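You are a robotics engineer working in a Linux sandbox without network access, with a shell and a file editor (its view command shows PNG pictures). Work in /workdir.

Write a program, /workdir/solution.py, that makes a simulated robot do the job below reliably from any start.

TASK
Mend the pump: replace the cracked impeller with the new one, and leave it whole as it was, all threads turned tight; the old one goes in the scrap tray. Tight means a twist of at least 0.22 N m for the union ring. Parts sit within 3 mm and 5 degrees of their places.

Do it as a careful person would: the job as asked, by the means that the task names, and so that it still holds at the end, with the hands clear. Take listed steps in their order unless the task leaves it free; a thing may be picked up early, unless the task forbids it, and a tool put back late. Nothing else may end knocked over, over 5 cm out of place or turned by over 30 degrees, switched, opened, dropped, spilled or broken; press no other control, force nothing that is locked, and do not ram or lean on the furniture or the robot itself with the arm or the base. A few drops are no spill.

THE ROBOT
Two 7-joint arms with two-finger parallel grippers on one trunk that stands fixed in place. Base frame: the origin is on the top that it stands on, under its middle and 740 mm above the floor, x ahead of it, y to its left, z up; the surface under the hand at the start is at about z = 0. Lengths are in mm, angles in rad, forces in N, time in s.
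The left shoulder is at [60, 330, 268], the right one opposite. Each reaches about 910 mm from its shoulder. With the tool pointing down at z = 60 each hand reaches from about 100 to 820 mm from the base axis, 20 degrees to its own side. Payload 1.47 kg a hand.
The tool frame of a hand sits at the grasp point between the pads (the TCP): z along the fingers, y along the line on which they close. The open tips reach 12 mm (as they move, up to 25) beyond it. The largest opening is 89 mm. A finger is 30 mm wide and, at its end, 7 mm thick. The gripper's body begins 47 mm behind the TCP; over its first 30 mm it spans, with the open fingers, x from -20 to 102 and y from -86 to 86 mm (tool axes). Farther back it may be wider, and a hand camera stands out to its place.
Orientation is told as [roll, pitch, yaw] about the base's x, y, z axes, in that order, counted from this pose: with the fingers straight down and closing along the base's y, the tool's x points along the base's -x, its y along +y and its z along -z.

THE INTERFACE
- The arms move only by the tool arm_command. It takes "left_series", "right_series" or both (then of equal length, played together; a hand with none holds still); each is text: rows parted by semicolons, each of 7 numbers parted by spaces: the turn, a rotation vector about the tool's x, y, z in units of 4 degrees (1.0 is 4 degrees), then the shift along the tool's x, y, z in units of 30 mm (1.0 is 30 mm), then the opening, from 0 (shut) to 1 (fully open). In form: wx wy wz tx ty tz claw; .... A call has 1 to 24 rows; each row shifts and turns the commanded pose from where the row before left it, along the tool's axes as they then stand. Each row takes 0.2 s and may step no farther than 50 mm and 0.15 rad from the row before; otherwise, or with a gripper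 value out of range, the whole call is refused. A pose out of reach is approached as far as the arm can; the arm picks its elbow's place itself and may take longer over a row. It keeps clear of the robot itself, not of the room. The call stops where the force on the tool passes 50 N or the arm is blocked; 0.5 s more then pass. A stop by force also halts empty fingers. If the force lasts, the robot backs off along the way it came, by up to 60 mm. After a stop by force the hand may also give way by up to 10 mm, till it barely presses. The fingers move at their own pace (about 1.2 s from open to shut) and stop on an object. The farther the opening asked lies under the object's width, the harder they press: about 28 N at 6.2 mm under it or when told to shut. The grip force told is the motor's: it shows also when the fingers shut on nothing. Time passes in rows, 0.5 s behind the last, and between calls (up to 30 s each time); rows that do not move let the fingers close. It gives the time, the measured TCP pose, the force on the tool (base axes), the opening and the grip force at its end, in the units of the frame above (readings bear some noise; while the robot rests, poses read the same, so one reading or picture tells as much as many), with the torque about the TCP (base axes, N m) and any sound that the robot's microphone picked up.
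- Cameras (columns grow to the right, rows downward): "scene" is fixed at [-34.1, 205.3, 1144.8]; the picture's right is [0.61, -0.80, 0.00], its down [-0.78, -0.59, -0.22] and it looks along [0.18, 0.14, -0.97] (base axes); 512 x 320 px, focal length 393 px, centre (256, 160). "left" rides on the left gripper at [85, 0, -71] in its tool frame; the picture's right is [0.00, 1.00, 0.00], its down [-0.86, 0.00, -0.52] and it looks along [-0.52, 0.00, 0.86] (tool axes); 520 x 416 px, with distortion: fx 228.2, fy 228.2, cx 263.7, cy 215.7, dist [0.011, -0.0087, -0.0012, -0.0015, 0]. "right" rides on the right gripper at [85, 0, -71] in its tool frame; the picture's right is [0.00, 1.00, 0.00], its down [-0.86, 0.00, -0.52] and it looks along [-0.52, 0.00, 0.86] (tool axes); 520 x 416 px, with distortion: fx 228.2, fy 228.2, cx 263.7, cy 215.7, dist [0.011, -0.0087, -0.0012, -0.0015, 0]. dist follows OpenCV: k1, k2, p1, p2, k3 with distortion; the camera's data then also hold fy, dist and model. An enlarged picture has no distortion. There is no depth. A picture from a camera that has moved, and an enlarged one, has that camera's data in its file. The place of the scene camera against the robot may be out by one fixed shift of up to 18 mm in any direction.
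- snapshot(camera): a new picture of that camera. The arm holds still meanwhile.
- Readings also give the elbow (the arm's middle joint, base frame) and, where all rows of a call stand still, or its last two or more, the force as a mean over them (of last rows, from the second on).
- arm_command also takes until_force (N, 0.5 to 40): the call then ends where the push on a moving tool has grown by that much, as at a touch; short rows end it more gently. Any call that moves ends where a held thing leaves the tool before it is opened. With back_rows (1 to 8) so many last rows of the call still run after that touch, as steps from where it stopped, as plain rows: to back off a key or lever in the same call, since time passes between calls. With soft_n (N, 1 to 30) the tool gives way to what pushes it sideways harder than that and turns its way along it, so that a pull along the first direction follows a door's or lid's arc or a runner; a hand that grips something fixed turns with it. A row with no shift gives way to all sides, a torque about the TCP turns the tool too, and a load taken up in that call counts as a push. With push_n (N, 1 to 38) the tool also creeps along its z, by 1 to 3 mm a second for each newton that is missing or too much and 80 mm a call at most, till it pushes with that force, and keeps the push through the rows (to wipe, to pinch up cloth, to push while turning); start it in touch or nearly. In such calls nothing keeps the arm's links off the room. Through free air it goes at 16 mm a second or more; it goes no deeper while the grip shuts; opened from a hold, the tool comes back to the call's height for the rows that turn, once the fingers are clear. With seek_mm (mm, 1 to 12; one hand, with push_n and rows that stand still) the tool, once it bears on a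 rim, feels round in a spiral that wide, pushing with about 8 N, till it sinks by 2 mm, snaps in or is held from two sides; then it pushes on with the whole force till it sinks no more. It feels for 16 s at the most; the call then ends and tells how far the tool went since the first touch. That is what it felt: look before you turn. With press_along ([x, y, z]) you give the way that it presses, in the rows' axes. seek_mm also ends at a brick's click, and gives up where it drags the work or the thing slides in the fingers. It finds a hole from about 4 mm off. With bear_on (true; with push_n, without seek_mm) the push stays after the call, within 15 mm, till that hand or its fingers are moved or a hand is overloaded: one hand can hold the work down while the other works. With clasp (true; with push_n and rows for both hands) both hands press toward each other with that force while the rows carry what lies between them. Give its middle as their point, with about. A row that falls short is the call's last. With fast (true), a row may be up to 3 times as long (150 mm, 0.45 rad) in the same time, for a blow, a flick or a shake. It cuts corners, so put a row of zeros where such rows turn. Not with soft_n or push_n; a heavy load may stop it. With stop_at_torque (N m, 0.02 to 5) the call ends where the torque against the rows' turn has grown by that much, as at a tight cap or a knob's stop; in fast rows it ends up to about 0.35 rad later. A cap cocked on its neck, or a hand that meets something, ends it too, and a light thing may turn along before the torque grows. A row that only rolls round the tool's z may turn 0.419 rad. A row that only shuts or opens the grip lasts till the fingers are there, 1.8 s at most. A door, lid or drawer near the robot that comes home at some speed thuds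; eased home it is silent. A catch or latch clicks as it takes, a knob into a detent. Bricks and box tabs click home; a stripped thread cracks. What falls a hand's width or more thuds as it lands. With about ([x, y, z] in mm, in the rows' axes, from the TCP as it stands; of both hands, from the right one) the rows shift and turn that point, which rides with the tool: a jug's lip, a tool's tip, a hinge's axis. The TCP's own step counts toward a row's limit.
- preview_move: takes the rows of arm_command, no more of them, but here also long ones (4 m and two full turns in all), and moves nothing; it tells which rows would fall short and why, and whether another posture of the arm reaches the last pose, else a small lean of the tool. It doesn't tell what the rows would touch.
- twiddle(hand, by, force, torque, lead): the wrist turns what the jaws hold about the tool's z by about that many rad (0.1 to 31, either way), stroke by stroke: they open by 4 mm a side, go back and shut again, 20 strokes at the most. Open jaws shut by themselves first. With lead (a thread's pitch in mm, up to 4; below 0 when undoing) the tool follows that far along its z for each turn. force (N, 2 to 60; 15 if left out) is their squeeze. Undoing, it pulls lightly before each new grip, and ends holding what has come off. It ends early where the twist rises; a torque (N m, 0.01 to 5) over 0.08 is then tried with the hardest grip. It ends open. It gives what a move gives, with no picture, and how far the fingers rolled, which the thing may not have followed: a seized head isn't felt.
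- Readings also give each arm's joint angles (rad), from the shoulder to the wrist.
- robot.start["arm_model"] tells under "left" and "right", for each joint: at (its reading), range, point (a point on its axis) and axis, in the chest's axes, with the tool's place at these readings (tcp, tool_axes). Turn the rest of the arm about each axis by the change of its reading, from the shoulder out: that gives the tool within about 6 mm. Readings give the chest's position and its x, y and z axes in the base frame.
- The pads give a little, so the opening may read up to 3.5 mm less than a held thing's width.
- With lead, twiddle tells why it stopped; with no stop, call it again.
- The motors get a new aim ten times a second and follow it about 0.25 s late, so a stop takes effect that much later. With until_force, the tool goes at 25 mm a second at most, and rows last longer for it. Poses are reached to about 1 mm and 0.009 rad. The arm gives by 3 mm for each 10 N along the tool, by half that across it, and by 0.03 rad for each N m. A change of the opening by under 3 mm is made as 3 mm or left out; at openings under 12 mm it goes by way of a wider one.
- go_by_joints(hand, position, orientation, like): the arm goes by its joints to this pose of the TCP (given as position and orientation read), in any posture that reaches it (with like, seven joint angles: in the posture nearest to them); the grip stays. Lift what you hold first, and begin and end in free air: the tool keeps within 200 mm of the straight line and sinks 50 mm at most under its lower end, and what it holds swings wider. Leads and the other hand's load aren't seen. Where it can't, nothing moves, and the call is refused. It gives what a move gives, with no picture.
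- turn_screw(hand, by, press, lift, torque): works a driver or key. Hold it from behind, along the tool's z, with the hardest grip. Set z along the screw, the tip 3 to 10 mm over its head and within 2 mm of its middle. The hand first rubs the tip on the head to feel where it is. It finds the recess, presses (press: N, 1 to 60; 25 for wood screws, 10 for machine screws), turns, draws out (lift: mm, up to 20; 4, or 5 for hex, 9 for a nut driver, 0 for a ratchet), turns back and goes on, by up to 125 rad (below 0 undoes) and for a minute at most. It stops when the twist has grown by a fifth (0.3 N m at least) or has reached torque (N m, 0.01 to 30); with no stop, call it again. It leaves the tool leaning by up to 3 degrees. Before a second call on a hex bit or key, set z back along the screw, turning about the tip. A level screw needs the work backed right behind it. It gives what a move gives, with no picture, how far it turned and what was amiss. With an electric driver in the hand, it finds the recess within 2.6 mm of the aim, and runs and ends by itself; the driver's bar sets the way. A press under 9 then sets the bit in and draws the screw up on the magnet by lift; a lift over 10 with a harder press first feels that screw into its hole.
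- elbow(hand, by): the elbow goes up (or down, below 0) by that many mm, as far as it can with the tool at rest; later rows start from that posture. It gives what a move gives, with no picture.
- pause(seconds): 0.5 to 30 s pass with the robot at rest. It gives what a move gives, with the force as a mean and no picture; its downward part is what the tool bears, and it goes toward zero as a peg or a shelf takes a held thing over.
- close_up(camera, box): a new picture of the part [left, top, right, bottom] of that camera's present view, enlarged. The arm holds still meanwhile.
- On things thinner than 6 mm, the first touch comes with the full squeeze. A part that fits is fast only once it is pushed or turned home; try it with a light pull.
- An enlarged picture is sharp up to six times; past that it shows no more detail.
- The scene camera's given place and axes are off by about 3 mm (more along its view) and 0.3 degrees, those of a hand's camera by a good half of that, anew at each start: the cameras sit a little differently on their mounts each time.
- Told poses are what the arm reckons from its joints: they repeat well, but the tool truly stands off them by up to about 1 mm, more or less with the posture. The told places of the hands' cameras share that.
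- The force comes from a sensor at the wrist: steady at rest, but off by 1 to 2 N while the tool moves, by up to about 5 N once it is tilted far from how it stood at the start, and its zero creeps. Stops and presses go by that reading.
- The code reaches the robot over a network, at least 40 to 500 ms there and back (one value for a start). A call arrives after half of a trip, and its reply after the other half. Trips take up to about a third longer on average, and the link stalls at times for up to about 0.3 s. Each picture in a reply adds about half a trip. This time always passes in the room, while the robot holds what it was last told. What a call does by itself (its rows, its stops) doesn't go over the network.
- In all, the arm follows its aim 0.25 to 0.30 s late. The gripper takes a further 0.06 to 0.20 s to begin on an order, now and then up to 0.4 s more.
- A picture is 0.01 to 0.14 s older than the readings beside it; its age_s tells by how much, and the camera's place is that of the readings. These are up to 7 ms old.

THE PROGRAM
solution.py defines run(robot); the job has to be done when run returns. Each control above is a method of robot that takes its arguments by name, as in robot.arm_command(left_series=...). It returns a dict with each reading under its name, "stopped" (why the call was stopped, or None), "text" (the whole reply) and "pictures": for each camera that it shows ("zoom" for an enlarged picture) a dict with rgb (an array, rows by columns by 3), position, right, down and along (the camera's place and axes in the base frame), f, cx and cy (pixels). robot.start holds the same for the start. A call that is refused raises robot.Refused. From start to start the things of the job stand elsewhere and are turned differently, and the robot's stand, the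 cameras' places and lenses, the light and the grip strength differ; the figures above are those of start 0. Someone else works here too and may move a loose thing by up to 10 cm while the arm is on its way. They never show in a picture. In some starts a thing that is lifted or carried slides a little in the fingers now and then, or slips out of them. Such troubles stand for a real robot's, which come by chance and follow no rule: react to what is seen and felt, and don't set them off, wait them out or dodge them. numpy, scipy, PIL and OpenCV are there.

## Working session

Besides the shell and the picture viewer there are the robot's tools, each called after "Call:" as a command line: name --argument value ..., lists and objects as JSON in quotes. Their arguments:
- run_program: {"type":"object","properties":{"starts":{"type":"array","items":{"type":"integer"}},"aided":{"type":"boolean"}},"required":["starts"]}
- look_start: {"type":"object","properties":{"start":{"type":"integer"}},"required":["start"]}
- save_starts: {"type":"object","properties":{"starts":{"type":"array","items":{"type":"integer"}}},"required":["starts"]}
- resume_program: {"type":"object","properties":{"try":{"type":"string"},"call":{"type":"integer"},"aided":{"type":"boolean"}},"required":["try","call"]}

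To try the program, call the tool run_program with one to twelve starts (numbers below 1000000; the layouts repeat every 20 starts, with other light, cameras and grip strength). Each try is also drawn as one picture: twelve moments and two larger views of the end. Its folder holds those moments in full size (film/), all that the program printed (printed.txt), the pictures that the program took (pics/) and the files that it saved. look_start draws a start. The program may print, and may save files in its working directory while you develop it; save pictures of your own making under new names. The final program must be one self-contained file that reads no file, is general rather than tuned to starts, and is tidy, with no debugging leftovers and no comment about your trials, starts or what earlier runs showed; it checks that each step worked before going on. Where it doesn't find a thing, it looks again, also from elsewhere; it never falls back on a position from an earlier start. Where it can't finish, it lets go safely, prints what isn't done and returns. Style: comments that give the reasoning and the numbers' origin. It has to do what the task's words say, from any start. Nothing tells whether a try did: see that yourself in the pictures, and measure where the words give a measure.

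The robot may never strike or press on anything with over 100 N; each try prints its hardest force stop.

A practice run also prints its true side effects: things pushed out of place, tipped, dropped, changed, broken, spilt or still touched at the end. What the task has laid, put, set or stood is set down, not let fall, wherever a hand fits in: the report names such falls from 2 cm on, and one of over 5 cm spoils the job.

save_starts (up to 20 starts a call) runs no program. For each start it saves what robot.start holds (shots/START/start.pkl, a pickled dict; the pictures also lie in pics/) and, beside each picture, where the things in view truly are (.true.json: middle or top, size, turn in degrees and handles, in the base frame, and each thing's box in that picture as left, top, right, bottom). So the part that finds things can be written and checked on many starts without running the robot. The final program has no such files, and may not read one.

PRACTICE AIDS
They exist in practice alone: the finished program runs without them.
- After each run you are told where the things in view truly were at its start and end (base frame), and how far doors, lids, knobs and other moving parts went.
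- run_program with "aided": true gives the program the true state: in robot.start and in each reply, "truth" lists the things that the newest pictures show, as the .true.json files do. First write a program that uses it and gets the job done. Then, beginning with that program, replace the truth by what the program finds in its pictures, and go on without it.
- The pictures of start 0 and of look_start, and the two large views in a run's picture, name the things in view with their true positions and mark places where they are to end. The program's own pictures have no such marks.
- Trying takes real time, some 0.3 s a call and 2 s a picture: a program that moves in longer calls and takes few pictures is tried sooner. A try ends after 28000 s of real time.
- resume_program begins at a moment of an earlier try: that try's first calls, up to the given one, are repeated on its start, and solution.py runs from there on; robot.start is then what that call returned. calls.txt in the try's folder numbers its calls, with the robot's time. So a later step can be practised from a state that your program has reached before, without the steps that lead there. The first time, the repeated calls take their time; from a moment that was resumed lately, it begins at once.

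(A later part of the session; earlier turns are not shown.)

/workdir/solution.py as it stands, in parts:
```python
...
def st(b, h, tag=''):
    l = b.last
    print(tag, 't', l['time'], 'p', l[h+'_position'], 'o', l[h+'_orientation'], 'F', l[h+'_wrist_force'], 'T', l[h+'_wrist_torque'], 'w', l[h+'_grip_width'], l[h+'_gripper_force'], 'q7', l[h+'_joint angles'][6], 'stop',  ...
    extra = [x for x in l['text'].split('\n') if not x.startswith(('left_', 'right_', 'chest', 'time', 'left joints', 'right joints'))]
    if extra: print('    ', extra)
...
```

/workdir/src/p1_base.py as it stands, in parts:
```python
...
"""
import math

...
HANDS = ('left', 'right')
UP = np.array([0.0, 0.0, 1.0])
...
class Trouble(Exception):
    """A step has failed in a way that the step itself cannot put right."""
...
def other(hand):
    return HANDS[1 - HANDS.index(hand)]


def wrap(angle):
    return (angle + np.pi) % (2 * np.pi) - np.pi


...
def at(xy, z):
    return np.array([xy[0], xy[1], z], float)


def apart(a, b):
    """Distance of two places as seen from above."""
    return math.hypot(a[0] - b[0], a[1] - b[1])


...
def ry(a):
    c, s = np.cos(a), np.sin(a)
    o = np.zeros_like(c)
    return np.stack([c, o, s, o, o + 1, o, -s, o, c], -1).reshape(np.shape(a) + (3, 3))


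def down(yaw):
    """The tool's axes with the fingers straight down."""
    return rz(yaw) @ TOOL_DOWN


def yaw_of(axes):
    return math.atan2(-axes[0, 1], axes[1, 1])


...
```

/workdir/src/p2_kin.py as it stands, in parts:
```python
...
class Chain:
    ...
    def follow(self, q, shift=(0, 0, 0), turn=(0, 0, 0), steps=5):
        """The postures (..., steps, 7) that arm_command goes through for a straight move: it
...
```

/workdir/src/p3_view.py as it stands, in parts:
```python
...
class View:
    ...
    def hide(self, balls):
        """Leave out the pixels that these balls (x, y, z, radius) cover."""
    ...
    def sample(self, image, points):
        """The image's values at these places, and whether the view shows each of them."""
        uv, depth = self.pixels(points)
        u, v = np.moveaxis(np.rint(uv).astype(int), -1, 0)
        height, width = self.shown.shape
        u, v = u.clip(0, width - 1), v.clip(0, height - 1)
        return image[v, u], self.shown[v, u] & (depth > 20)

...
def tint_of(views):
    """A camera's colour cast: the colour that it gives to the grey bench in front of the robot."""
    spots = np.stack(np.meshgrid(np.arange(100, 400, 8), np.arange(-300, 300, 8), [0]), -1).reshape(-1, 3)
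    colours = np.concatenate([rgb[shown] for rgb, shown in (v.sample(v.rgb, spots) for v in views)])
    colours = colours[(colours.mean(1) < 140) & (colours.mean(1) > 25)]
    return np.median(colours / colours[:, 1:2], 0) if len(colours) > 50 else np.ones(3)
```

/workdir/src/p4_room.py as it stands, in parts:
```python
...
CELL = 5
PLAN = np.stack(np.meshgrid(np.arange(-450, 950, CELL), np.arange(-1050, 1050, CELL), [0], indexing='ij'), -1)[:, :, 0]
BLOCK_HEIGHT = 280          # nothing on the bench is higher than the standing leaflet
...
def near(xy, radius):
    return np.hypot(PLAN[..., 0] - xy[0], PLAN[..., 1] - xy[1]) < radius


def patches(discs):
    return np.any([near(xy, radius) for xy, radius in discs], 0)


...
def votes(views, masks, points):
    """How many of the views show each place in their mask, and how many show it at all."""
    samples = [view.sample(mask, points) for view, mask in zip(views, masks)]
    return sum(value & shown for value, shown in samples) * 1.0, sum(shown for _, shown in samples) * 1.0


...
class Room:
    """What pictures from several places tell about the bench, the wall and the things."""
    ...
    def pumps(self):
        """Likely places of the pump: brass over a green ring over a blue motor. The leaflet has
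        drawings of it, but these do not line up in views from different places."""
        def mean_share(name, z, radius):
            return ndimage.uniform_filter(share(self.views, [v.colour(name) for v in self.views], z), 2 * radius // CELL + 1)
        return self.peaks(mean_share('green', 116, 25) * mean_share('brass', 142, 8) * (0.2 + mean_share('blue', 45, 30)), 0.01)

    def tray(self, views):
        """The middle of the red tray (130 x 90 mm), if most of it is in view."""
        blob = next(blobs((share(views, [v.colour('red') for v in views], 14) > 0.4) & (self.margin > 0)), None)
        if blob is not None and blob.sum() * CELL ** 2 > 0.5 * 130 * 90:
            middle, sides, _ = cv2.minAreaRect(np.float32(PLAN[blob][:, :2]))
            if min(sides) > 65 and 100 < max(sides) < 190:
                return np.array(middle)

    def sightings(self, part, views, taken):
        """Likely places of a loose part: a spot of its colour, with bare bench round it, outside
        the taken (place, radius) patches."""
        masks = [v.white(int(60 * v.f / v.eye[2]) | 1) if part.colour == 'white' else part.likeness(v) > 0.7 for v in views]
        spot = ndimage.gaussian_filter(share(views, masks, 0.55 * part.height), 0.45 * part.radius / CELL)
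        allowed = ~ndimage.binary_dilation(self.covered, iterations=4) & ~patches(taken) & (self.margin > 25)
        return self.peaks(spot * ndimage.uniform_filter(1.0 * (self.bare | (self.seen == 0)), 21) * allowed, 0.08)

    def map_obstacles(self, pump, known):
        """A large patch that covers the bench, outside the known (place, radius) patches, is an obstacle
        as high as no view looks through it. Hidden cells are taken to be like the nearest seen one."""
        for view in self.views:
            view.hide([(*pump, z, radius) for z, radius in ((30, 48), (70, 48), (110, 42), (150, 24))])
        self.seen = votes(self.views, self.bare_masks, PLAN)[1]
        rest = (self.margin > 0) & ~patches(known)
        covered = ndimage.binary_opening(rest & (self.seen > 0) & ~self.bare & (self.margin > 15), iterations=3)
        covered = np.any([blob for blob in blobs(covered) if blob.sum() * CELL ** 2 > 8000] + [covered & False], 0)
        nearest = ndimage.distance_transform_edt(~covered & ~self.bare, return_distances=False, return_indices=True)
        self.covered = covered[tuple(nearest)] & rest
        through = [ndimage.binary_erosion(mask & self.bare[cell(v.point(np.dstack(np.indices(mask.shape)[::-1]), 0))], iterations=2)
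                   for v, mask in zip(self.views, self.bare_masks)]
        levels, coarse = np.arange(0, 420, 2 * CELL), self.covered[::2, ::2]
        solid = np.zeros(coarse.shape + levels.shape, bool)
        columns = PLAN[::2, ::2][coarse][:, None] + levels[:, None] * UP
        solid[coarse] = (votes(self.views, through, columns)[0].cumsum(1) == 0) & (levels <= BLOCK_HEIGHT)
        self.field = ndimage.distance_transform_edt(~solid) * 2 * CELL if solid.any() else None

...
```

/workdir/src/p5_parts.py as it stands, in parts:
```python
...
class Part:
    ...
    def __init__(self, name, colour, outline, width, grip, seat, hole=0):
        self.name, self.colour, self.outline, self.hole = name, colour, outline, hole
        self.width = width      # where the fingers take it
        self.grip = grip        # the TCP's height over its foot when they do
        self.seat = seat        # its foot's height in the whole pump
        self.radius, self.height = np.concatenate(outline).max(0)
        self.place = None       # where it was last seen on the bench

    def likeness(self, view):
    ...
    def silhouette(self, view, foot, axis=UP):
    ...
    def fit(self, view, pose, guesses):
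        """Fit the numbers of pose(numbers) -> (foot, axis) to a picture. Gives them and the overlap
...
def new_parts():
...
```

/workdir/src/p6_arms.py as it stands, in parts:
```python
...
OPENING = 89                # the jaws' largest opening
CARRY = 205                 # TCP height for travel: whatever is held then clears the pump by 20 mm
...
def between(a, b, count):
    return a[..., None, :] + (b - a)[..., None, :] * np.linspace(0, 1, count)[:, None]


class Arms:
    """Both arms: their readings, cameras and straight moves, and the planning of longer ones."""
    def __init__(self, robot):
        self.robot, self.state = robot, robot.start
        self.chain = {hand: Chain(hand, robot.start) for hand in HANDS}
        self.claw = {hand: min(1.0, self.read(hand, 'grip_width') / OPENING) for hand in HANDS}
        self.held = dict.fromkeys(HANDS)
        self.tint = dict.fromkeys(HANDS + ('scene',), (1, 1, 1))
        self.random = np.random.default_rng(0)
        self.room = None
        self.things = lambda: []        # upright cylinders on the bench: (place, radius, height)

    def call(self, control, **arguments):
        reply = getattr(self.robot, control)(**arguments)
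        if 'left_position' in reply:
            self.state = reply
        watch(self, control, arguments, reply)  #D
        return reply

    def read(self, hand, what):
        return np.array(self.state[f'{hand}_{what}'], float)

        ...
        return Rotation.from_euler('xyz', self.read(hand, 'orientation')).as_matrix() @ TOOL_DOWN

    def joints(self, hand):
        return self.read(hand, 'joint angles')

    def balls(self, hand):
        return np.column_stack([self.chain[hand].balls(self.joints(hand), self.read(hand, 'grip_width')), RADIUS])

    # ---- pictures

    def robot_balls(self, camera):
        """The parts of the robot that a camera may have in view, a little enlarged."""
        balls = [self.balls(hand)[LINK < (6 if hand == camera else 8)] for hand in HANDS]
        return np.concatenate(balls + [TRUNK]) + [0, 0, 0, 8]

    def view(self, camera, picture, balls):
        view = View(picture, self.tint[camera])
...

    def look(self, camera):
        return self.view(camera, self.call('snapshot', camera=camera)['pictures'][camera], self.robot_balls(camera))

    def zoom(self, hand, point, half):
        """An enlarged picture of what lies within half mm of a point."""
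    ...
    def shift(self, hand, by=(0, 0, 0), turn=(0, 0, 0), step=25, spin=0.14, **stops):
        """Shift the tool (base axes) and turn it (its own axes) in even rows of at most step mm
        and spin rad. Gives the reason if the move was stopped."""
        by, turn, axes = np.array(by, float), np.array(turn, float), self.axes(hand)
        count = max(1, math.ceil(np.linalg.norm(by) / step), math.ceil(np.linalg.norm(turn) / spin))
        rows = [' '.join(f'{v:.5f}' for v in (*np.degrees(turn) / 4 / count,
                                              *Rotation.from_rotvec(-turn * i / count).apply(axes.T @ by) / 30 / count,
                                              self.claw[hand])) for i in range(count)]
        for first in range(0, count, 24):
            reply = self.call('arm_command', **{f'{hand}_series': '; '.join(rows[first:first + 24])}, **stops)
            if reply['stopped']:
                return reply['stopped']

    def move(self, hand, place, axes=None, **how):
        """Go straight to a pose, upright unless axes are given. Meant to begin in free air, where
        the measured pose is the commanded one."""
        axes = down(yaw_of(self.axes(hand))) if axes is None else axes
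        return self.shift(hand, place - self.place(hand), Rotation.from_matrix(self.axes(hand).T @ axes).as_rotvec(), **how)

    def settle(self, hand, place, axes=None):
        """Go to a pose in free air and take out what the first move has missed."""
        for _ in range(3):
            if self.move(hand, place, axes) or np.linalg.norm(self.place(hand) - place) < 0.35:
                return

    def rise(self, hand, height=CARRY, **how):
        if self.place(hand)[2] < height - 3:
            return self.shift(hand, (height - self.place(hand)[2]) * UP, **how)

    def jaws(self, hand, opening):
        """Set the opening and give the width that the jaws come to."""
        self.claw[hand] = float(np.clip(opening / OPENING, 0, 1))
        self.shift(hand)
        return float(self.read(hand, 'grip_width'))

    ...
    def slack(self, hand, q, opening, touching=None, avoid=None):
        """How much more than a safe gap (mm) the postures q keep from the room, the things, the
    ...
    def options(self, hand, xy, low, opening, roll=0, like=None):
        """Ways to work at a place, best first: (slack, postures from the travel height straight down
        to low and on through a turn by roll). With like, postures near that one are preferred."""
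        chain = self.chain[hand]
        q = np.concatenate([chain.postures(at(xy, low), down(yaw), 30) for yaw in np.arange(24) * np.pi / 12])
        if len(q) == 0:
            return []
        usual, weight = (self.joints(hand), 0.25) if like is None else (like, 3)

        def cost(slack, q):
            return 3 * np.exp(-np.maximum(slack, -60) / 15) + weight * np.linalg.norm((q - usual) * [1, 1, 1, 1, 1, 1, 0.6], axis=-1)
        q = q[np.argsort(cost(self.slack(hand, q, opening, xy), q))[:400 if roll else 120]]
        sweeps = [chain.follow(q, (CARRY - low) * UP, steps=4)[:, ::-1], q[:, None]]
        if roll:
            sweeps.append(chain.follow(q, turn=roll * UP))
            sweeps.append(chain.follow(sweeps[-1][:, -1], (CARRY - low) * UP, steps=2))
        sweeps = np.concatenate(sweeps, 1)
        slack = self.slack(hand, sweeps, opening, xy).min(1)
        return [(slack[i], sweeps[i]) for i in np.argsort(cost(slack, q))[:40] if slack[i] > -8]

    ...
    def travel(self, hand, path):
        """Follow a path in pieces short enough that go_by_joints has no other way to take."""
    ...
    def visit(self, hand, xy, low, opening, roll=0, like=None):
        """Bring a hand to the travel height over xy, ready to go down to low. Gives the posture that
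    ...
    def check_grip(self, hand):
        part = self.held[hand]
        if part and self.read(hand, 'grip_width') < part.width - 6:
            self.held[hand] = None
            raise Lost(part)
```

View /workdir/pics/m.png

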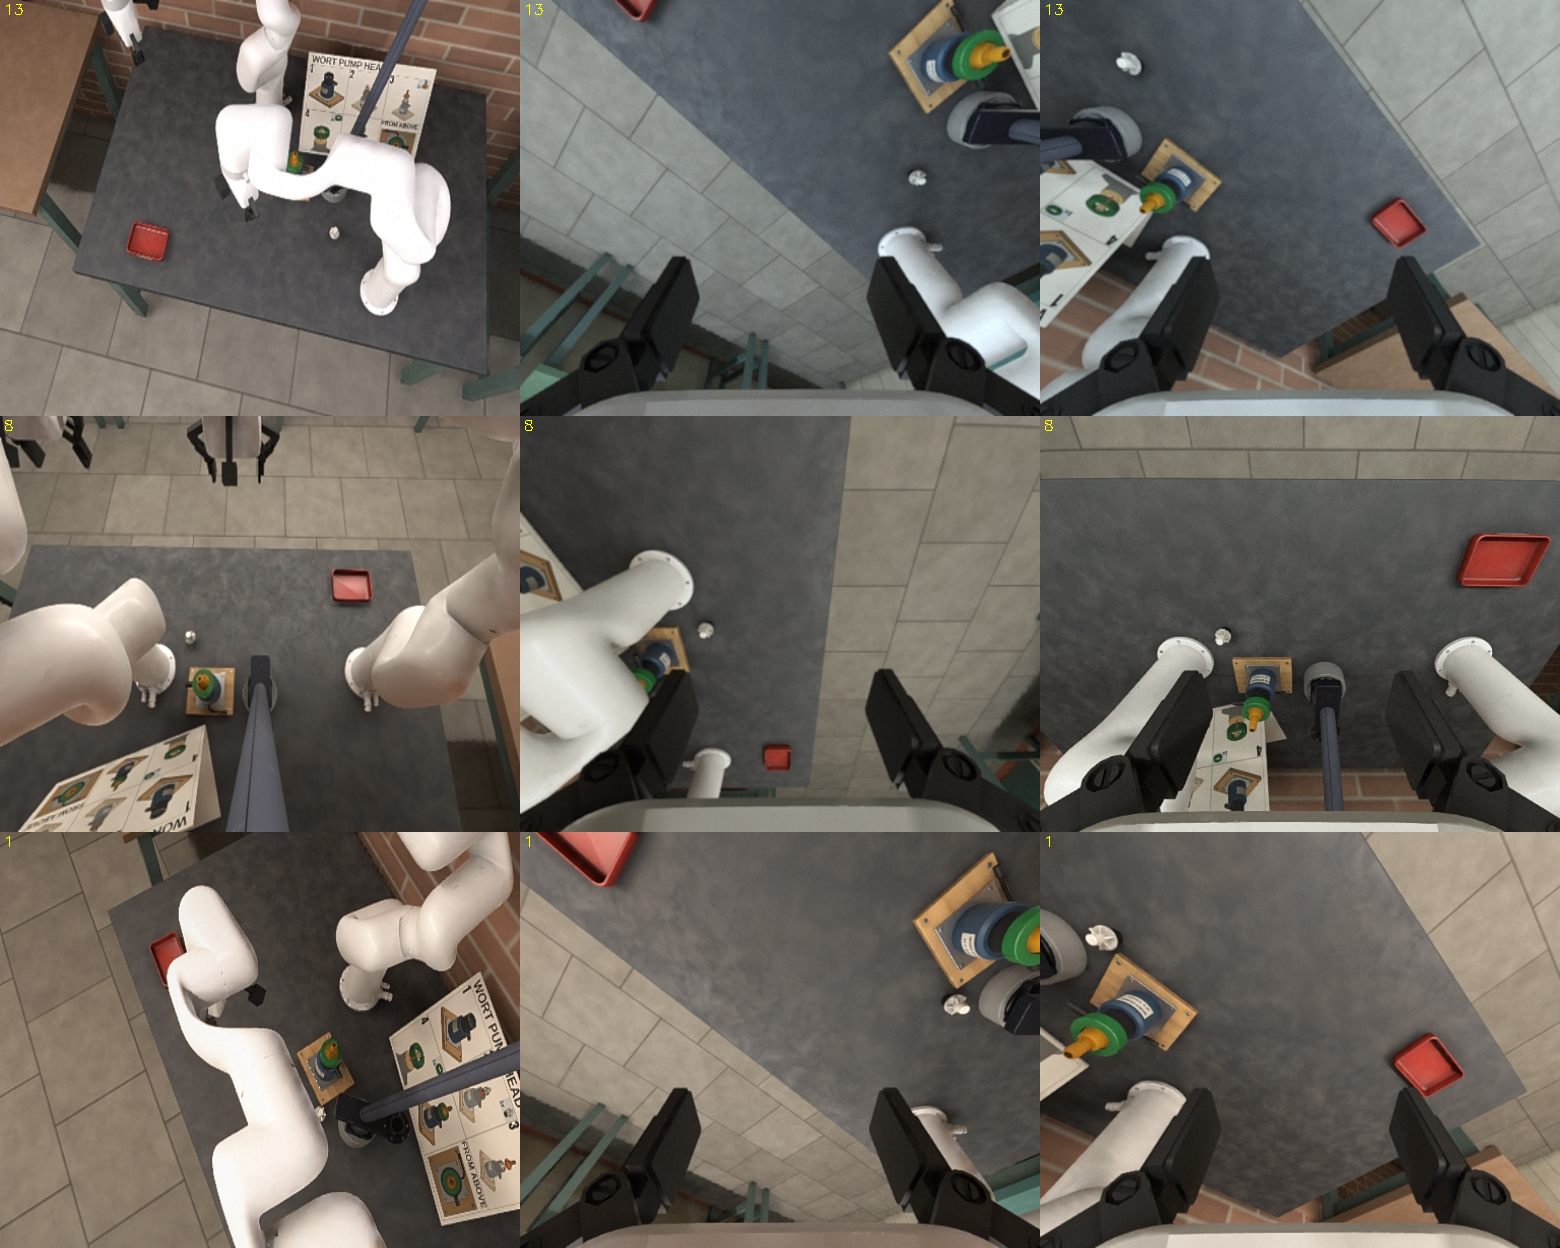

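```bash
cd /workdir && python - <<'E'
s=open('src/p4_room.py').read()
s=s.replace('''        solid[coarse] = (votes(self.views, through, columns)[0].cumsum(1) == 0) & (levels <= BLOCK_HEIGHT)
''','''        # The leaflet faces the pump and leans back by 0.5 mm for each mm of height, which no view from its front shows.
        leaning = np.linalg.norm(columns[..., :2] - pump, axis=-1) > 85 + 0.4 * levels
        solid[coarse] = (votes(self.views, through, columns)[0].cumsum(1) == 0) & (levels <= BLOCK_HEIGHT) & leaning
''')
open('src/p4_room.py','w').write(s)
s=open('src/p6_arms.py').read()
s=s.replace("sweeps = [chain.follow(q, (CARRY - low) * UP, steps=4)[:, ::-1], q[:, None]]","lift = max(0, CARRY - low) * UP\n        sweeps = [chain.follow(q, lift, steps=4)[:, ::-1], q[:, None]]")
s=s.replace("chain.follow(sweeps[-1][:, -1], (CARRY - low) * UP, steps=2)","chain.follow(sweeps[-1][:, -1], lift, steps=2)")
s=s.replace('''    def look(self, camera):
        return self.view(camera, self.call('snapshot', camera=camera)['pictures'][camera], self.robot_balls(camera))
''','''    def shot(self, camera):
        return camera, self.call('snapshot', camera=camera)['pictures'][camera], self.robot_balls(camera)

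    def look(self, camera):
        return self.view(*self.shot(camera))

    def panorama(self, hand):
        """Shots a quarter turn apart. Only the last joint turns, so the arm stays where it is."""
        shots, first = [], self.joints(hand)
        for angle in sorted(wrap(first[6] + np.pi / 2 * np.arange(1, 4)).clip(-2.9, 2.9), key=lambda a: abs(a - first[6])):
            path = [self.joints(hand), np.append(first[:6], angle)]
            if self.room and self.slack(hand, between(*path, 30), OPENING, avoid=self.balls(other(hand))).min() < 0:
                continue
            if self.travel(hand, path):
                shots.append(self.shot(hand))
        return shots
''')
open('src/p6_arms.py','w').write(s)
s=open('src/p5_parts.py').read()
s=s.replace("        self.place = None       # where it was last seen on the bench\n","        self.opening = width + (15 if hole else 20)\n        self.place = None       # where it was last seen on the bench\n        self.posture = None     # the arm's posture when it was set down there\n")
open('src/p5_parts.py','w').write(s)
E
cat > src/p7_job.py <<'E'


# ------------------------------------------------------------------ the job

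PITCH = 2.5                 # of the ring's thread, which holds for three turns
TURNS = 3
STROKE = np.pi / 2          # one stroke of the wrist on the ring
LOOK = 80                   # parts are measured from this far above the height at which they are taken
TRAY_FLOOR = 4


class Mender:
    def __init__(self, robot):
        self.arms = Arms(robot)
        self.arms.things = self.things
        self.ring, self.cover, self.old, self.new = self.parts = new_parts()
        self.pump = self.tray = None
        self.hand = self.posture = None     # the hand that works on the pump, and its arm's posture there
        self.bias = dict.fromkeys(HANDS, np.zeros(3))   # by which a hand's camera misplaces things, in the tool's axes

    def things(self):
        things = [(part.place, part.radius, part.height) for part in self.parts if part.place is not None]
        if self.pump is not None:           # board, outlet and cable, motor and ring, the cover's barb
            things += [(self.pump, *size) for size in ((80, 14), (58, 100), (31, 126), (12, 160))]
        return things + ([] if self.tray is None else [(self.tray, 80, 24)])

    # ---- finding things

    def survey(self):
        """Look round from where the hands stand, and from elsewhere until pump and tray are found."""
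        arms = self.arms
        shots = [(camera, picture, arms.robot_balls(camera)) for camera, picture in arms.robot.start['pictures'].items()]
        for hand in HANDS:
            shots += arms.panorama(hand)
        for camera in arms.tint:
            arms.tint[camera] = tint_of([arms.view(*shot) for shot in shots if shot[0] == camera])
        views = [arms.view(*shot) for shot in shots]
        elsewhere = self.viewpoints((300, 0))
        while True:
            arms.room = room = Room(views)
            self.pump, self.tray = next(iter(room.pumps()), None), room.tray(views)
            feet = [(chain.shoulder, 70) for chain in arms.chain.values()] + [((0, 0), 60)]
            room.map_obstacles(self.pump, feet + [(xy, 88) for xy in (self.pump, self.tray) if xy is not None])
            if self.pump is not None and self.tray is not None:
                break
            more = next(elsewhere, None)
            if more is None:
                raise Trouble('the pump or the scrap tray is nowhere to be seen')
            views = views + more
        self.new.place = next(iter(room.sightings(self.new, views, self.taken(self.new))), None)
        note('survey', self.pump, self.tray, self.new.place)  #D

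    def viewpoints(self, around):
        """Panoramas from high over the bench: first over one place, then ever farther from it."""
        arms = self.arms
        grid = PLAN[10::50, 10::50][arms.room.margin[10::50, 10::50] > 40][:, :2]
        for xy in [np.array(around, float)] + sorted(grid, key=lambda xy: apart(xy, around))[1:14]:
            for hand in sorted(HANDS, key=lambda hand: abs(apart(arms.chain[hand].shoulder, xy) - 380)):
                if not arms.held[hand] and arms.options(hand, xy, 330, OPENING):
                    try:
                        arms.visit(hand, xy, 330, OPENING)
                    except Trouble:
                        continue
                    yield [arms.view(*shot) for shot in [arms.shot(hand)] + arms.panorama(hand)] + [arms.look('scene')]
                    break

    def taken(self, part):
        """Patches in which something other than this part has been seen."""
        others = [(p.place, p.radius + 12) for p in self.parts if p is not part and p.place is not None]
        return others + [(self.pump, 70 if part.colour == 'brass' else 50)]

    def leads(self, part, hand):
        """Places where a loose part may be: where it was, then what ever wider looks turn up."""
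        arms, last = self.arms, part.place
        if last is not None:
            yield last
        part.place, last = None, arms.place(hand)[:2] if last is None else last
        arms.rise(hand)
        tried = []
        for views in itertools.chain([[arms.look(hand), arms.look('scene')]], self.viewpoints(last)):
            for xy in arms.room.sightings(part, views, self.taken(part) + tried)[:2]:
                note('lead', part.name, xy)  #D
                yield xy
                part.place = None
                tried.append((xy, 15))

    def measure(self, hand, part, xy, foot=0):
        """The place of an upright part near xy, from a close picture taken straight over it; or None."""
        arms = self.arms
        for spread in (30, 6, 6):
            arms.move(hand, at(xy, foot + part.grip + LOOK))
            view = arms.zoom(hand, at(xy, foot + part.height / 2), part.radius + spread + 8)
            guesses = xy + np.mgrid[-spread:spread + 1:6, -spread:spread + 1:6].reshape(2, -1).T
            seen, overlap = part.fit(view, lambda n: (at(n, foot), UP), guesses)
            seen -= (arms.axes(hand) @ self.bias[hand])[:2]
            note('measure', part.name, seen, round(overlap, 2), 'off', off(part, seen), keep(view, 'm', part, at(seen, foot)))  #D
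            if overlap < 0.55:
                return None
            if apart(seen, xy) < 4 or apart(seen, xy) > 25:
                return seen
            xy = seen
        return seen

    def in_hand(self, hand):
        """Where the held part's foot is from the TCP (base axes) and its lean about the jaws' line."""
        arms = self.arms
        part, place, axes = arms.held[hand], arms.place(hand), arms.axes(hand)
        view = arms.zoom(hand, place + axes[:, 2] * (part.grip - part.height / 2), 42)

        def pose(n):
            axis = axes @ ry(np.radians(n[2])) @ -UP
            return place + axes @ (self.bias[hand] + [n[0], 0, part.grip - part.height + n[1]]) - part.height * axis, axis
        numbers, overlap = part.fit(view, pose, [(0, 0, 0)])
        note('in hand', part.name, numbers, round(overlap, 2), 'true', true_in_hand(arms, hand), keep(view, 'h', part, *pose(numbers)))  #D
        return numbers

    # ---- taking and putting down

    def grasp(self, hand, part):
        width = self.arms.jaws(hand, part.width - 12)
        if abs(width - part.width) > 3.5:
            note('bad grasp', part.name, width)  #D
            self.arms.jaws(hand, part.opening)
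            return False
        return True

    def let_go(self, hand):
        arms = self.arms
        part, arms.held[hand] = arms.held[hand], None
        arms.jaws(hand, part.opening)
        arms.rise(hand)

    def lift(self, hand, part):
        arms = self.arms
        arms.held[hand], part.place = part, None
        arms.rise(hand)
        arms.check_grip(hand)

    def pick_up(self, hand, part):
        """Take a part from the bench. False if it is not at its place, which is then put right if it can be."""
        arms = self.arms
        arms.jaws(hand, part.opening)
        arms.visit(hand, part.place, part.grip, part.opening, like=part.posture if hand == self.hand else None)
        expected, part.place = part.place, self.measure(hand, part, part.place)
        if part.place is None or apart(part.place, expected) > 20:
            return False
        arms.settle(hand, at(part.place, part.height + 29))
        touch = arms.shift(hand, (part.grip - arms.place(hand)[2]) * UP, step=4, until_force=5)
        if touch or not self.grasp(hand, part):
            note('pick failed', touch)  #D
            arms.rise(hand)
            return False
        self.lift(hand, part)
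        self.in_hand(hand)  #D
        return True

    def fetch(self, hand, part):
        """Get a part from the bench into a hand. If it is out of reach, the other hand passes it on."""
        leads = self.leads(part, hand)
        part.place = next(leads, None)
        for _ in range(14):
            if part.place is None:
                part.place = next(leads, None)
                if part.place is None:
                    raise Trouble(f'the {part.name} is nowhere to be found')
            takers = [h for h in (hand, other(hand)) if self.arms.options(h, part.place, part.grip, part.opening)]
            if not takers:
                part.place = None
            elif self.pick_up(takers[0], part):
                if takers[0] == hand:
                    return
                self.put_aside(takers[0], HANDS)
                leads = self.leads(part, hand)
                next(leads)
        raise Trouble(f'the {part.name} cannot be picked up')

    def set_down(self, hand, xy, floor=0):
        """Lower the held part until it stands, and let go."""
        arms = self.arms
        part = arms.held[hand]
        arms.move(hand, at(xy, floor + part.grip + 16), until_force=8)
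        arms.shift(hand, -21 * UP, step=1.5, until_force=2.5)
        arms.check_grip(hand)
        note('set down', part.name, arms.place(hand) - at(xy, floor + part.grip), arms.read(hand, 'wrist_force'))  #D
        part.place, part.posture = arms.place(hand)[:2], arms.joints(hand)
        self.let_go(hand)

    def put_aside(self, hand, takers):
        """Stand the held part on bare bench near the pump, where all of takers reach it with ease."""
        arms, room = self.arms, self.arms.room
        part = arms.held[hand]
        free = room.bare & (room.margin > 30) & ~patches([(xy, radius) for xy, radius, _ in self.things()])
        space = ndimage.distance_transform_edt(free) * CELL
        score = space.clip(0, 110) - 0.25 * np.linalg.norm(PLAN[..., :2] - self.pump, axis=-1) - 1000 * (space < 55)
        for taker in takers:    # an arm works best 330 to 560 mm from its column
            score -= (abs(np.linalg.norm(PLAN[..., :2] - arms.chain[taker].shoulder[:2], axis=-1) - 445) - 115).clip(0)
        for _ in range(12):
            xy = PLAN.reshape(-1, 3)[score.argmax(), :2] * 1.0
            score[near(xy, 60)] = -np.inf
            if all(any(slack > 10 for slack, _ in arms.options(h, xy, part.grip, part.opening)) for h in takers):
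                arms.visit(hand, xy, part.grip, part.opening)
                # Something may have been put there since the survey.
                view = arms.look(hand)
                bare, shown = view.sample(view.bare(0.2), PLAN[near(xy, 50)])
                note('spot', xy, bare[shown].mean(), shown.mean(), 'true', true_in_hand(arms, hand))  #D
                if (bare | ~shown).mean() > 0.93:
                    return self.set_down(hand, xy)
        raise Trouble(f'there is no free place for the {part.name}')

    def scrap(self):
        """Stand the cracked impeller, which the pump's hand holds, in the tray."""
        arms, hand = self.arms, self.hand
        low = TRAY_FLOOR + self.old.grip
        for _ in range(6):
            if not arms.options(hand, self.tray, low, self.old.opening):
                self.put_aside(hand, HANDS)
                hand = other(hand)
                self.fetch(hand, self.old)
            arms.visit(hand, self.tray, low, self.old.opening)
            seen = arms.room.tray([arms.look(hand)])
            note('tray', self.tray, seen, 'true', true_in_hand(arms, hand))  #D
            if seen is not None and apart(seen, self.tray) < 18:
                return self.set_down(hand, (seen + self.tray) / 2, TRAY_FLOOR)
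            if seen is None:
                seen = next(filter(lambda xy: xy is not None, map(arms.room.tray, self.viewpoints(self.tray))), None)
            if seen is None:
                break
            self.tray = seen
        raise Trouble('the scrap tray is not where it can be reached')

    # ---- at the pump

    def choose_hand(self):
        """The hand with the most room at the pump; each thing that it cannot reach costs a handing over."""
        def worth(hand):
            options = self.arms.options(hand, self.pump, self.ring.seat + self.ring.grip, self.ring.opening, STROKE)
            misses = sum(not self.arms.options(hand, xy, self.new.grip, self.new.opening)
                         for xy in (self.tray, self.new.place) if xy is not None)
            return min(options[0][0], 25) + 0.01 * options[0][0] - 18 * misses if options else -np.inf
        self.hand = max(HANDS, key=worth)

    def over_pump(self):
        """Every visit uses the same posture, so that the arm's own errors repeat."""
        self.posture = self.arms.visit(self.hand, self.pump, self.ring.seat + self.ring.grip, self.ring.opening,
                                       STROKE, self.posture)

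    def on_ring(self, yaw, turns):
        """Grip the ring, which is this many turns undone. The jaws centre the tool on it along their
        line, and that corrects the pump's place."""
        arms, hand = self.arms, self.hand
        arms.move(hand, at(self.pump, self.ring.seat + self.ring.grip + PITCH * np.clip(turns, 0, TURNS)), down(yaw), spin=0.14)
        if not self.grasp(hand, self.ring):
            raise Trouble('the union ring is not between the fingers')
        self.centre(turns)

    def centre(self, turns):
        if turns < TURNS - 1:
            line = self.arms.axes(self.hand)[:2, 1]
            self.pump = self.pump + line * (line @ (self.arms.place(self.hand)[:2] - self.pump))

    def unscrew(self):
        arms, hand, ring = self.arms, self.hand, self.ring
        arms.jaws(hand, ring.opening)
        self.over_pump()
        seen = self.measure(hand, ring, self.pump, ring.seat)
        if seen is None:
            raise Trouble('the union ring is not on the pump')
        self.pump, axes, turns = seen, arms.axes(hand), 0
        self.over_pump()
        yaw = yaw_of(arms.axes(hand))
        arms.settle(hand, at(self.pump, ring.seat + ring.height + 24))
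        if arms.shift(hand, (ring.seat + ring.grip - arms.place(hand)[2]) * UP, step=4, until_force=8):
            raise Trouble('something is in the way of the fingers at the union ring')
        while turns < 2 * TURNS:
            self.on_ring(yaw, turns)
            stop = arms.shift(hand, PITCH * STROKE / (2 * np.pi) * UP, -STROKE * UP, spin=0.14 if turns == 0 else 0.25)
            turns += STROKE / (2 * np.pi)
            self.centre(turns)
            note('undo', turns, self.pump, arms.place(hand), arms.read(hand, 'wrist_force'), arms.read(hand, 'wrist_torque'), stop)  #D
            # A light pull tells whether the thread has let go.
            if turns > TURNS and not arms.shift(hand, 6 * UP, step=1, until_force=7):
                self.bias[hand] = axes.T @ at(seen - self.pump, 0)
                note('bias', self.bias[hand], 'pump off', off(self.cover, self.pump))  #D
                return self.lift(hand, ring)
            arms.jaws(hand, ring.opening)
        raise Trouble('the union ring does not come off')

    def take_out(self, part):
        """Lift the cover off the pump, or pull the impeller off its spindle."""
        arms, hand = self.arms, self.hand
        arms.jaws(hand, part.opening)
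        self.over_pump()
        for _ in range(3):
            arms.settle(hand, at(self.pump, part.seat + part.height + 29))
            touch = arms.shift(hand, (part.seat + part.grip - arms.place(hand)[2]) * UP, step=4, until_force=6)
            if not touch and self.grasp(hand, part):
                stop = arms.shift(hand, 6 * UP, step=1)
                note('pull', arms.place(hand), arms.read(hand, 'wrist_force'), stop)  #D
                stop = arms.shift(hand, 24 * UP, step=2)
                note('pull', arms.place(hand), arms.read(hand, 'wrist_force'), stop)  #D
                if abs(arms.read(hand, 'grip_width') - part.width) < 3.5:
                    self.lift(hand, part)
                    self.in_hand(hand)  #D
                    return
            arms.jaws(hand, part.opening)
            arms.rise(hand)
        raise Trouble(f'the {part.name} does not come out')

    def lower_in(self, part, rest):
        """Lower the held part down the pump's axis until it bears; its foot should then be at rest."""
        arms, hand = self.arms, self.hand
        self.over_pump()
        self.in_hand(hand)  #D
        arms.move(hand, at(self.pump, 130 + part.grip), until_force=8)
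        arms.settle(hand, at(self.pump, 122 + part.grip))
        stop = arms.shift(hand, (rest + part.grip - 3 - arms.place(hand)[2]) * UP, step=2, until_force=4)
        arms.check_grip(hand)
        high = arms.place(hand)[2] - part.grip - rest
        note('lower', part.name, arms.place(hand) - at(self.pump, rest + part.grip), arms.read(hand, 'wrist_force'), stop)  #D
        return high

    def fit_impeller(self):
        arms, hand, new = self.arms, self.hand, self.new
        self.fetch(hand, new)
        high = self.lower_in(new, new.seat)
        arms.shift(hand, -(high + 12) * UP, step=1.2, until_force=28)
        note('pushed', arms.place(hand)[2] - new.seat - new.grip, arms.read(hand, 'wrist_force'))  #D
        arms.shift(hand, 0.25 * arms.read(hand, 'wrist_force')[2] * UP)
        self.let_go(hand)
        arms.jaws(hand, 0)
        arms.settle(hand, at(self.pump, new.seat + new.height + 25 + 14))
        arms.shift(hand, -24 * UP, step=1.2, until_force=4)
        note('touch', arms.place(hand)[2], arms.read(hand, 'wrist_force'))  #D
        arms.shift(hand, -20 * UP, step=1, until_force=28)
        note('pressed', arms.place(hand)[2], arms.read(hand, 'wrist_force'))  #D
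        arms.rise(hand)

    def fit_cover(self):
        self.fetch(self.hand, self.cover)
        self.lower_in(self.cover, self.cover.seat)
        self.let_go(self.hand)

    def fit_ring(self):
        arms, hand, ring = self.arms, self.hand, self.ring
        self.fetch(hand, ring)
        self.lower_in(ring, ring.seat + PITCH * TURNS)
        yaw = yaw_of(arms.axes(hand)) + STROKE
        arms.held[hand] = None
        turns = TURNS
        while turns > -1:
            arms.jaws(hand, ring.opening)
            self.on_ring(yaw, turns)
            stop = arms.shift(hand, -PITCH * STROKE / (2 * np.pi) * UP, STROKE * UP, spin=0.2 if turns > 0.6 else 0.1, stop_at_torque=0.15)
            turns -= wrap(yaw - yaw_of(arms.axes(hand))) / (2 * np.pi)
            note('screw', turns, arms.place(hand), arms.read(hand, 'wrist_force'), arms.read(hand, 'wrist_torque'), stop)  #D
            if stop:
                break
        for _ in range(2):
            arms.jaws(hand, ring.opening)
            self.on_ring(yaw, 0)
            stop = arms.shift(hand, turn=0.5 * UP, spin=0.025, stop_at_torque=0.42)
            note('tighten', np.degrees(wrap(yaw - yaw_of(arms.axes(hand)))), arms.read(hand, 'wrist_torque'), stop)  #D
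        arms.jaws(hand, ring.opening)
        arms.rise(hand, CARRY + 60)

    def mend(self):
        self.survey()
        self.choose_hand()
        self.unscrew()
        self.in_hand(self.hand)  #D
        self.put_aside(self.hand, [self.hand])
        self.take_out(self.cover)
        self.put_aside(self.hand, [self.hand])
        self.take_out(self.old)
        self.scrap()
        self.fit_impeller()
        self.fit_cover()
        self.fit_ring()


def run(robot):
    mender = Mender(robot)
    try:
        mender.mend()
    except (Trouble, Lost) as error:
        print('Not done:', repr(error), getattr(error.args[0], 'name', ''))
    finally:  #D
        finish(mender)  #D
E
cat > src/debug.py <<'E'


# ---- practice only
import os, pickle
np.set_printoptions(precision=2, suppress=True, linewidth=220)
LOG, TRUTH, CLOCK, COUNT = [], {}, [0, 0], [0]
NAMES = {'cover': 'pump cover'}
def note(*a):
    LOG.append(f'{CLOCK[1]:3d} {CLOCK[0]:5.0f} ' + ' '.join(f'{x:.2f}' if isinstance(x, (float, np.floating)) else str(x) for x in a))
    open('log.txt', 'a').write(LOG[-1] + '\n')
def watch(arms, control, arguments, reply):
    CLOCK[0] = reply.get('time', CLOCK[0]); CLOCK[1] += 1
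    for t in reply.get('truth', []):
        TRUTH[t['name']] = t
    extra = [x for x in reply.get('text', '').split('\n') if x and not x.startswith(('left_', 'right_', 'chest', 'time', 'left joints', 'right joints', 'truth'))]
    if extra and control not in ('snapshot', 'close_up'):
        note('   >', control, [x[:170] for x in extra])
def off(part, xy):
    t = TRUTH.get(NAMES.get(part.name, part.name))
    return t and (np.array(xy) - t['centre'][:2], t['tilt'])
def true_in_hand(arms, hand):
    part = arms.held[hand]; t = part and TRUTH.get(NAMES.get(part.name, part.name))
    return t and (arms.axes(hand).T @ (t['centre'] - arms.place(hand)) - [0, 0, part.grip - part.height / 2], t['tilt'])
def keep(view, tag, part=None, foot=None, axis=UP):
    COUNT[0] += 1; name = f'k{COUNT[0]:02d}{tag}'
    im = view.rgb[:, :, ::-1].clip(0, 255).astype(np.uint8).copy()
    pickle.dump(dict(rgb=im[:, :, ::-1], position=view.eye, right=view.axes[0], down=view.axes[1], along=view.axes[2], f=view.f,
                     cx=view.centre[0], cy=view.centre[1], part=part and part.name, foot=foot, axis=axis,
                     truth=part and TRUTH.get(NAMES.get(part.name, part.name))), open(name + '.pkl', 'wb'))
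    if part is not None:
        cv2.drawContours(im, cv2.findContours(np.uint8(part.silhouette(view, foot, axis) > .5), cv2.RETR_LIST, cv2.CHAIN_APPROX_NONE)[0], -1, (255, 0, 255), 1)
    cv2.imwrite(name + '.jpg', im[::-1, ::-1])
    return name
def finish(mender):
    print('calls', CLOCK[1], 'time', CLOCK[0])
E
cat > build.py <<'E'
import glob,sys
final='final' in sys.argv
src=''.join(open(f).read() for f in sorted(glob.glob('/workdir/src/p[1-9]*.py')))
if final: src=''.join(l for l in src.splitlines(True) if not l.rstrip().endswith('#D'))
else: src+=open('/workdir/src/debug.py').read()
compile(src,'solution.py','exec'); open('/workdir/solution.py','w').write(src); print(len(src.splitlines()),'lines')
E
sed -i 's/^import math$/import itertools\nimport math/' src/p1_base.py
python - <<'E'
s=open('/workdir/src/p4_room.py').read()
s=s.replace('''        for view in self.views:
            view.hide([(*pump, z,''','''        pump = np.array([1e4, 1e4]) if pump is None else pump
        for view in self.views:
            view.hide([(*pump, z,''')
open('/workdir/src/p4_room.py','w').write(s)
s=open('/workdir/src/p6_arms.py').read()
s=s.replace('''        count = max(1, math.ceil(np.linalg.norm(by) / step), math.ceil(np.linalg.norm(turn) / spin))
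''','''        count = max(1, math.ceil(np.linalg.norm(by) / step), math.ceil(np.linalg.norm(turn) / spin))
''')
open('/workdir/src/p6_arms.py','w').write(s)
E
python build.py; python -m pyflakes solution.py 2>/dev/null | head; python t_plan.py 8 13
```

```text
1150 lines
8 [2. 1.] [0. 0.] | left now 72 pump 8(lim) imp 17F tray 32 | right now 114 pump 34 imp 21 tray 34 0.5
13 [ 5. -4.] [ 0. -8.] | left now 89 pump 39 imp 31F tray -- | right now 69 pump 29 imp 47 tray 53 0.4
```

Call:
run_program --starts '[0]' --aided true

```text
start 0: the program ran to its end; ended at 496 s after 259 calls; force stops 0; side effects: none; picture: runs/013_start0/film.png
truly, at the start (base frame, mm): new impeller middle [235.0, 33.0, 24.0], turned -63.0 degrees; pump cover middle [340.0, 150.0, 133.0], turned -90.0 degrees; union ring middle [340.0, 150.0, 111.0], turned -90.0 degrees; scrap top [55.0, 610.0, 4.0], turned -91.0 degrees; leaflet middle [601.0, 59.0, 133.0], turned -108.0 degrees
truly, at the end (base frame, mm): pump cover middle [340.0, 150.0, 133.0], turned -92.0 degrees; union ring middle [340.0, 150.0, 111.0], turned -78.0 degrees; cracked impeller middle [50.0, 614.0, 28.0], turned 12.0 degrees; scrap top [55.0, 610.0, 4.0], turned -91.0 degrees; leaflet middle [601.0, 59.0, 133.0], turned -108.0 degrees
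calls 259 time 496.1
```

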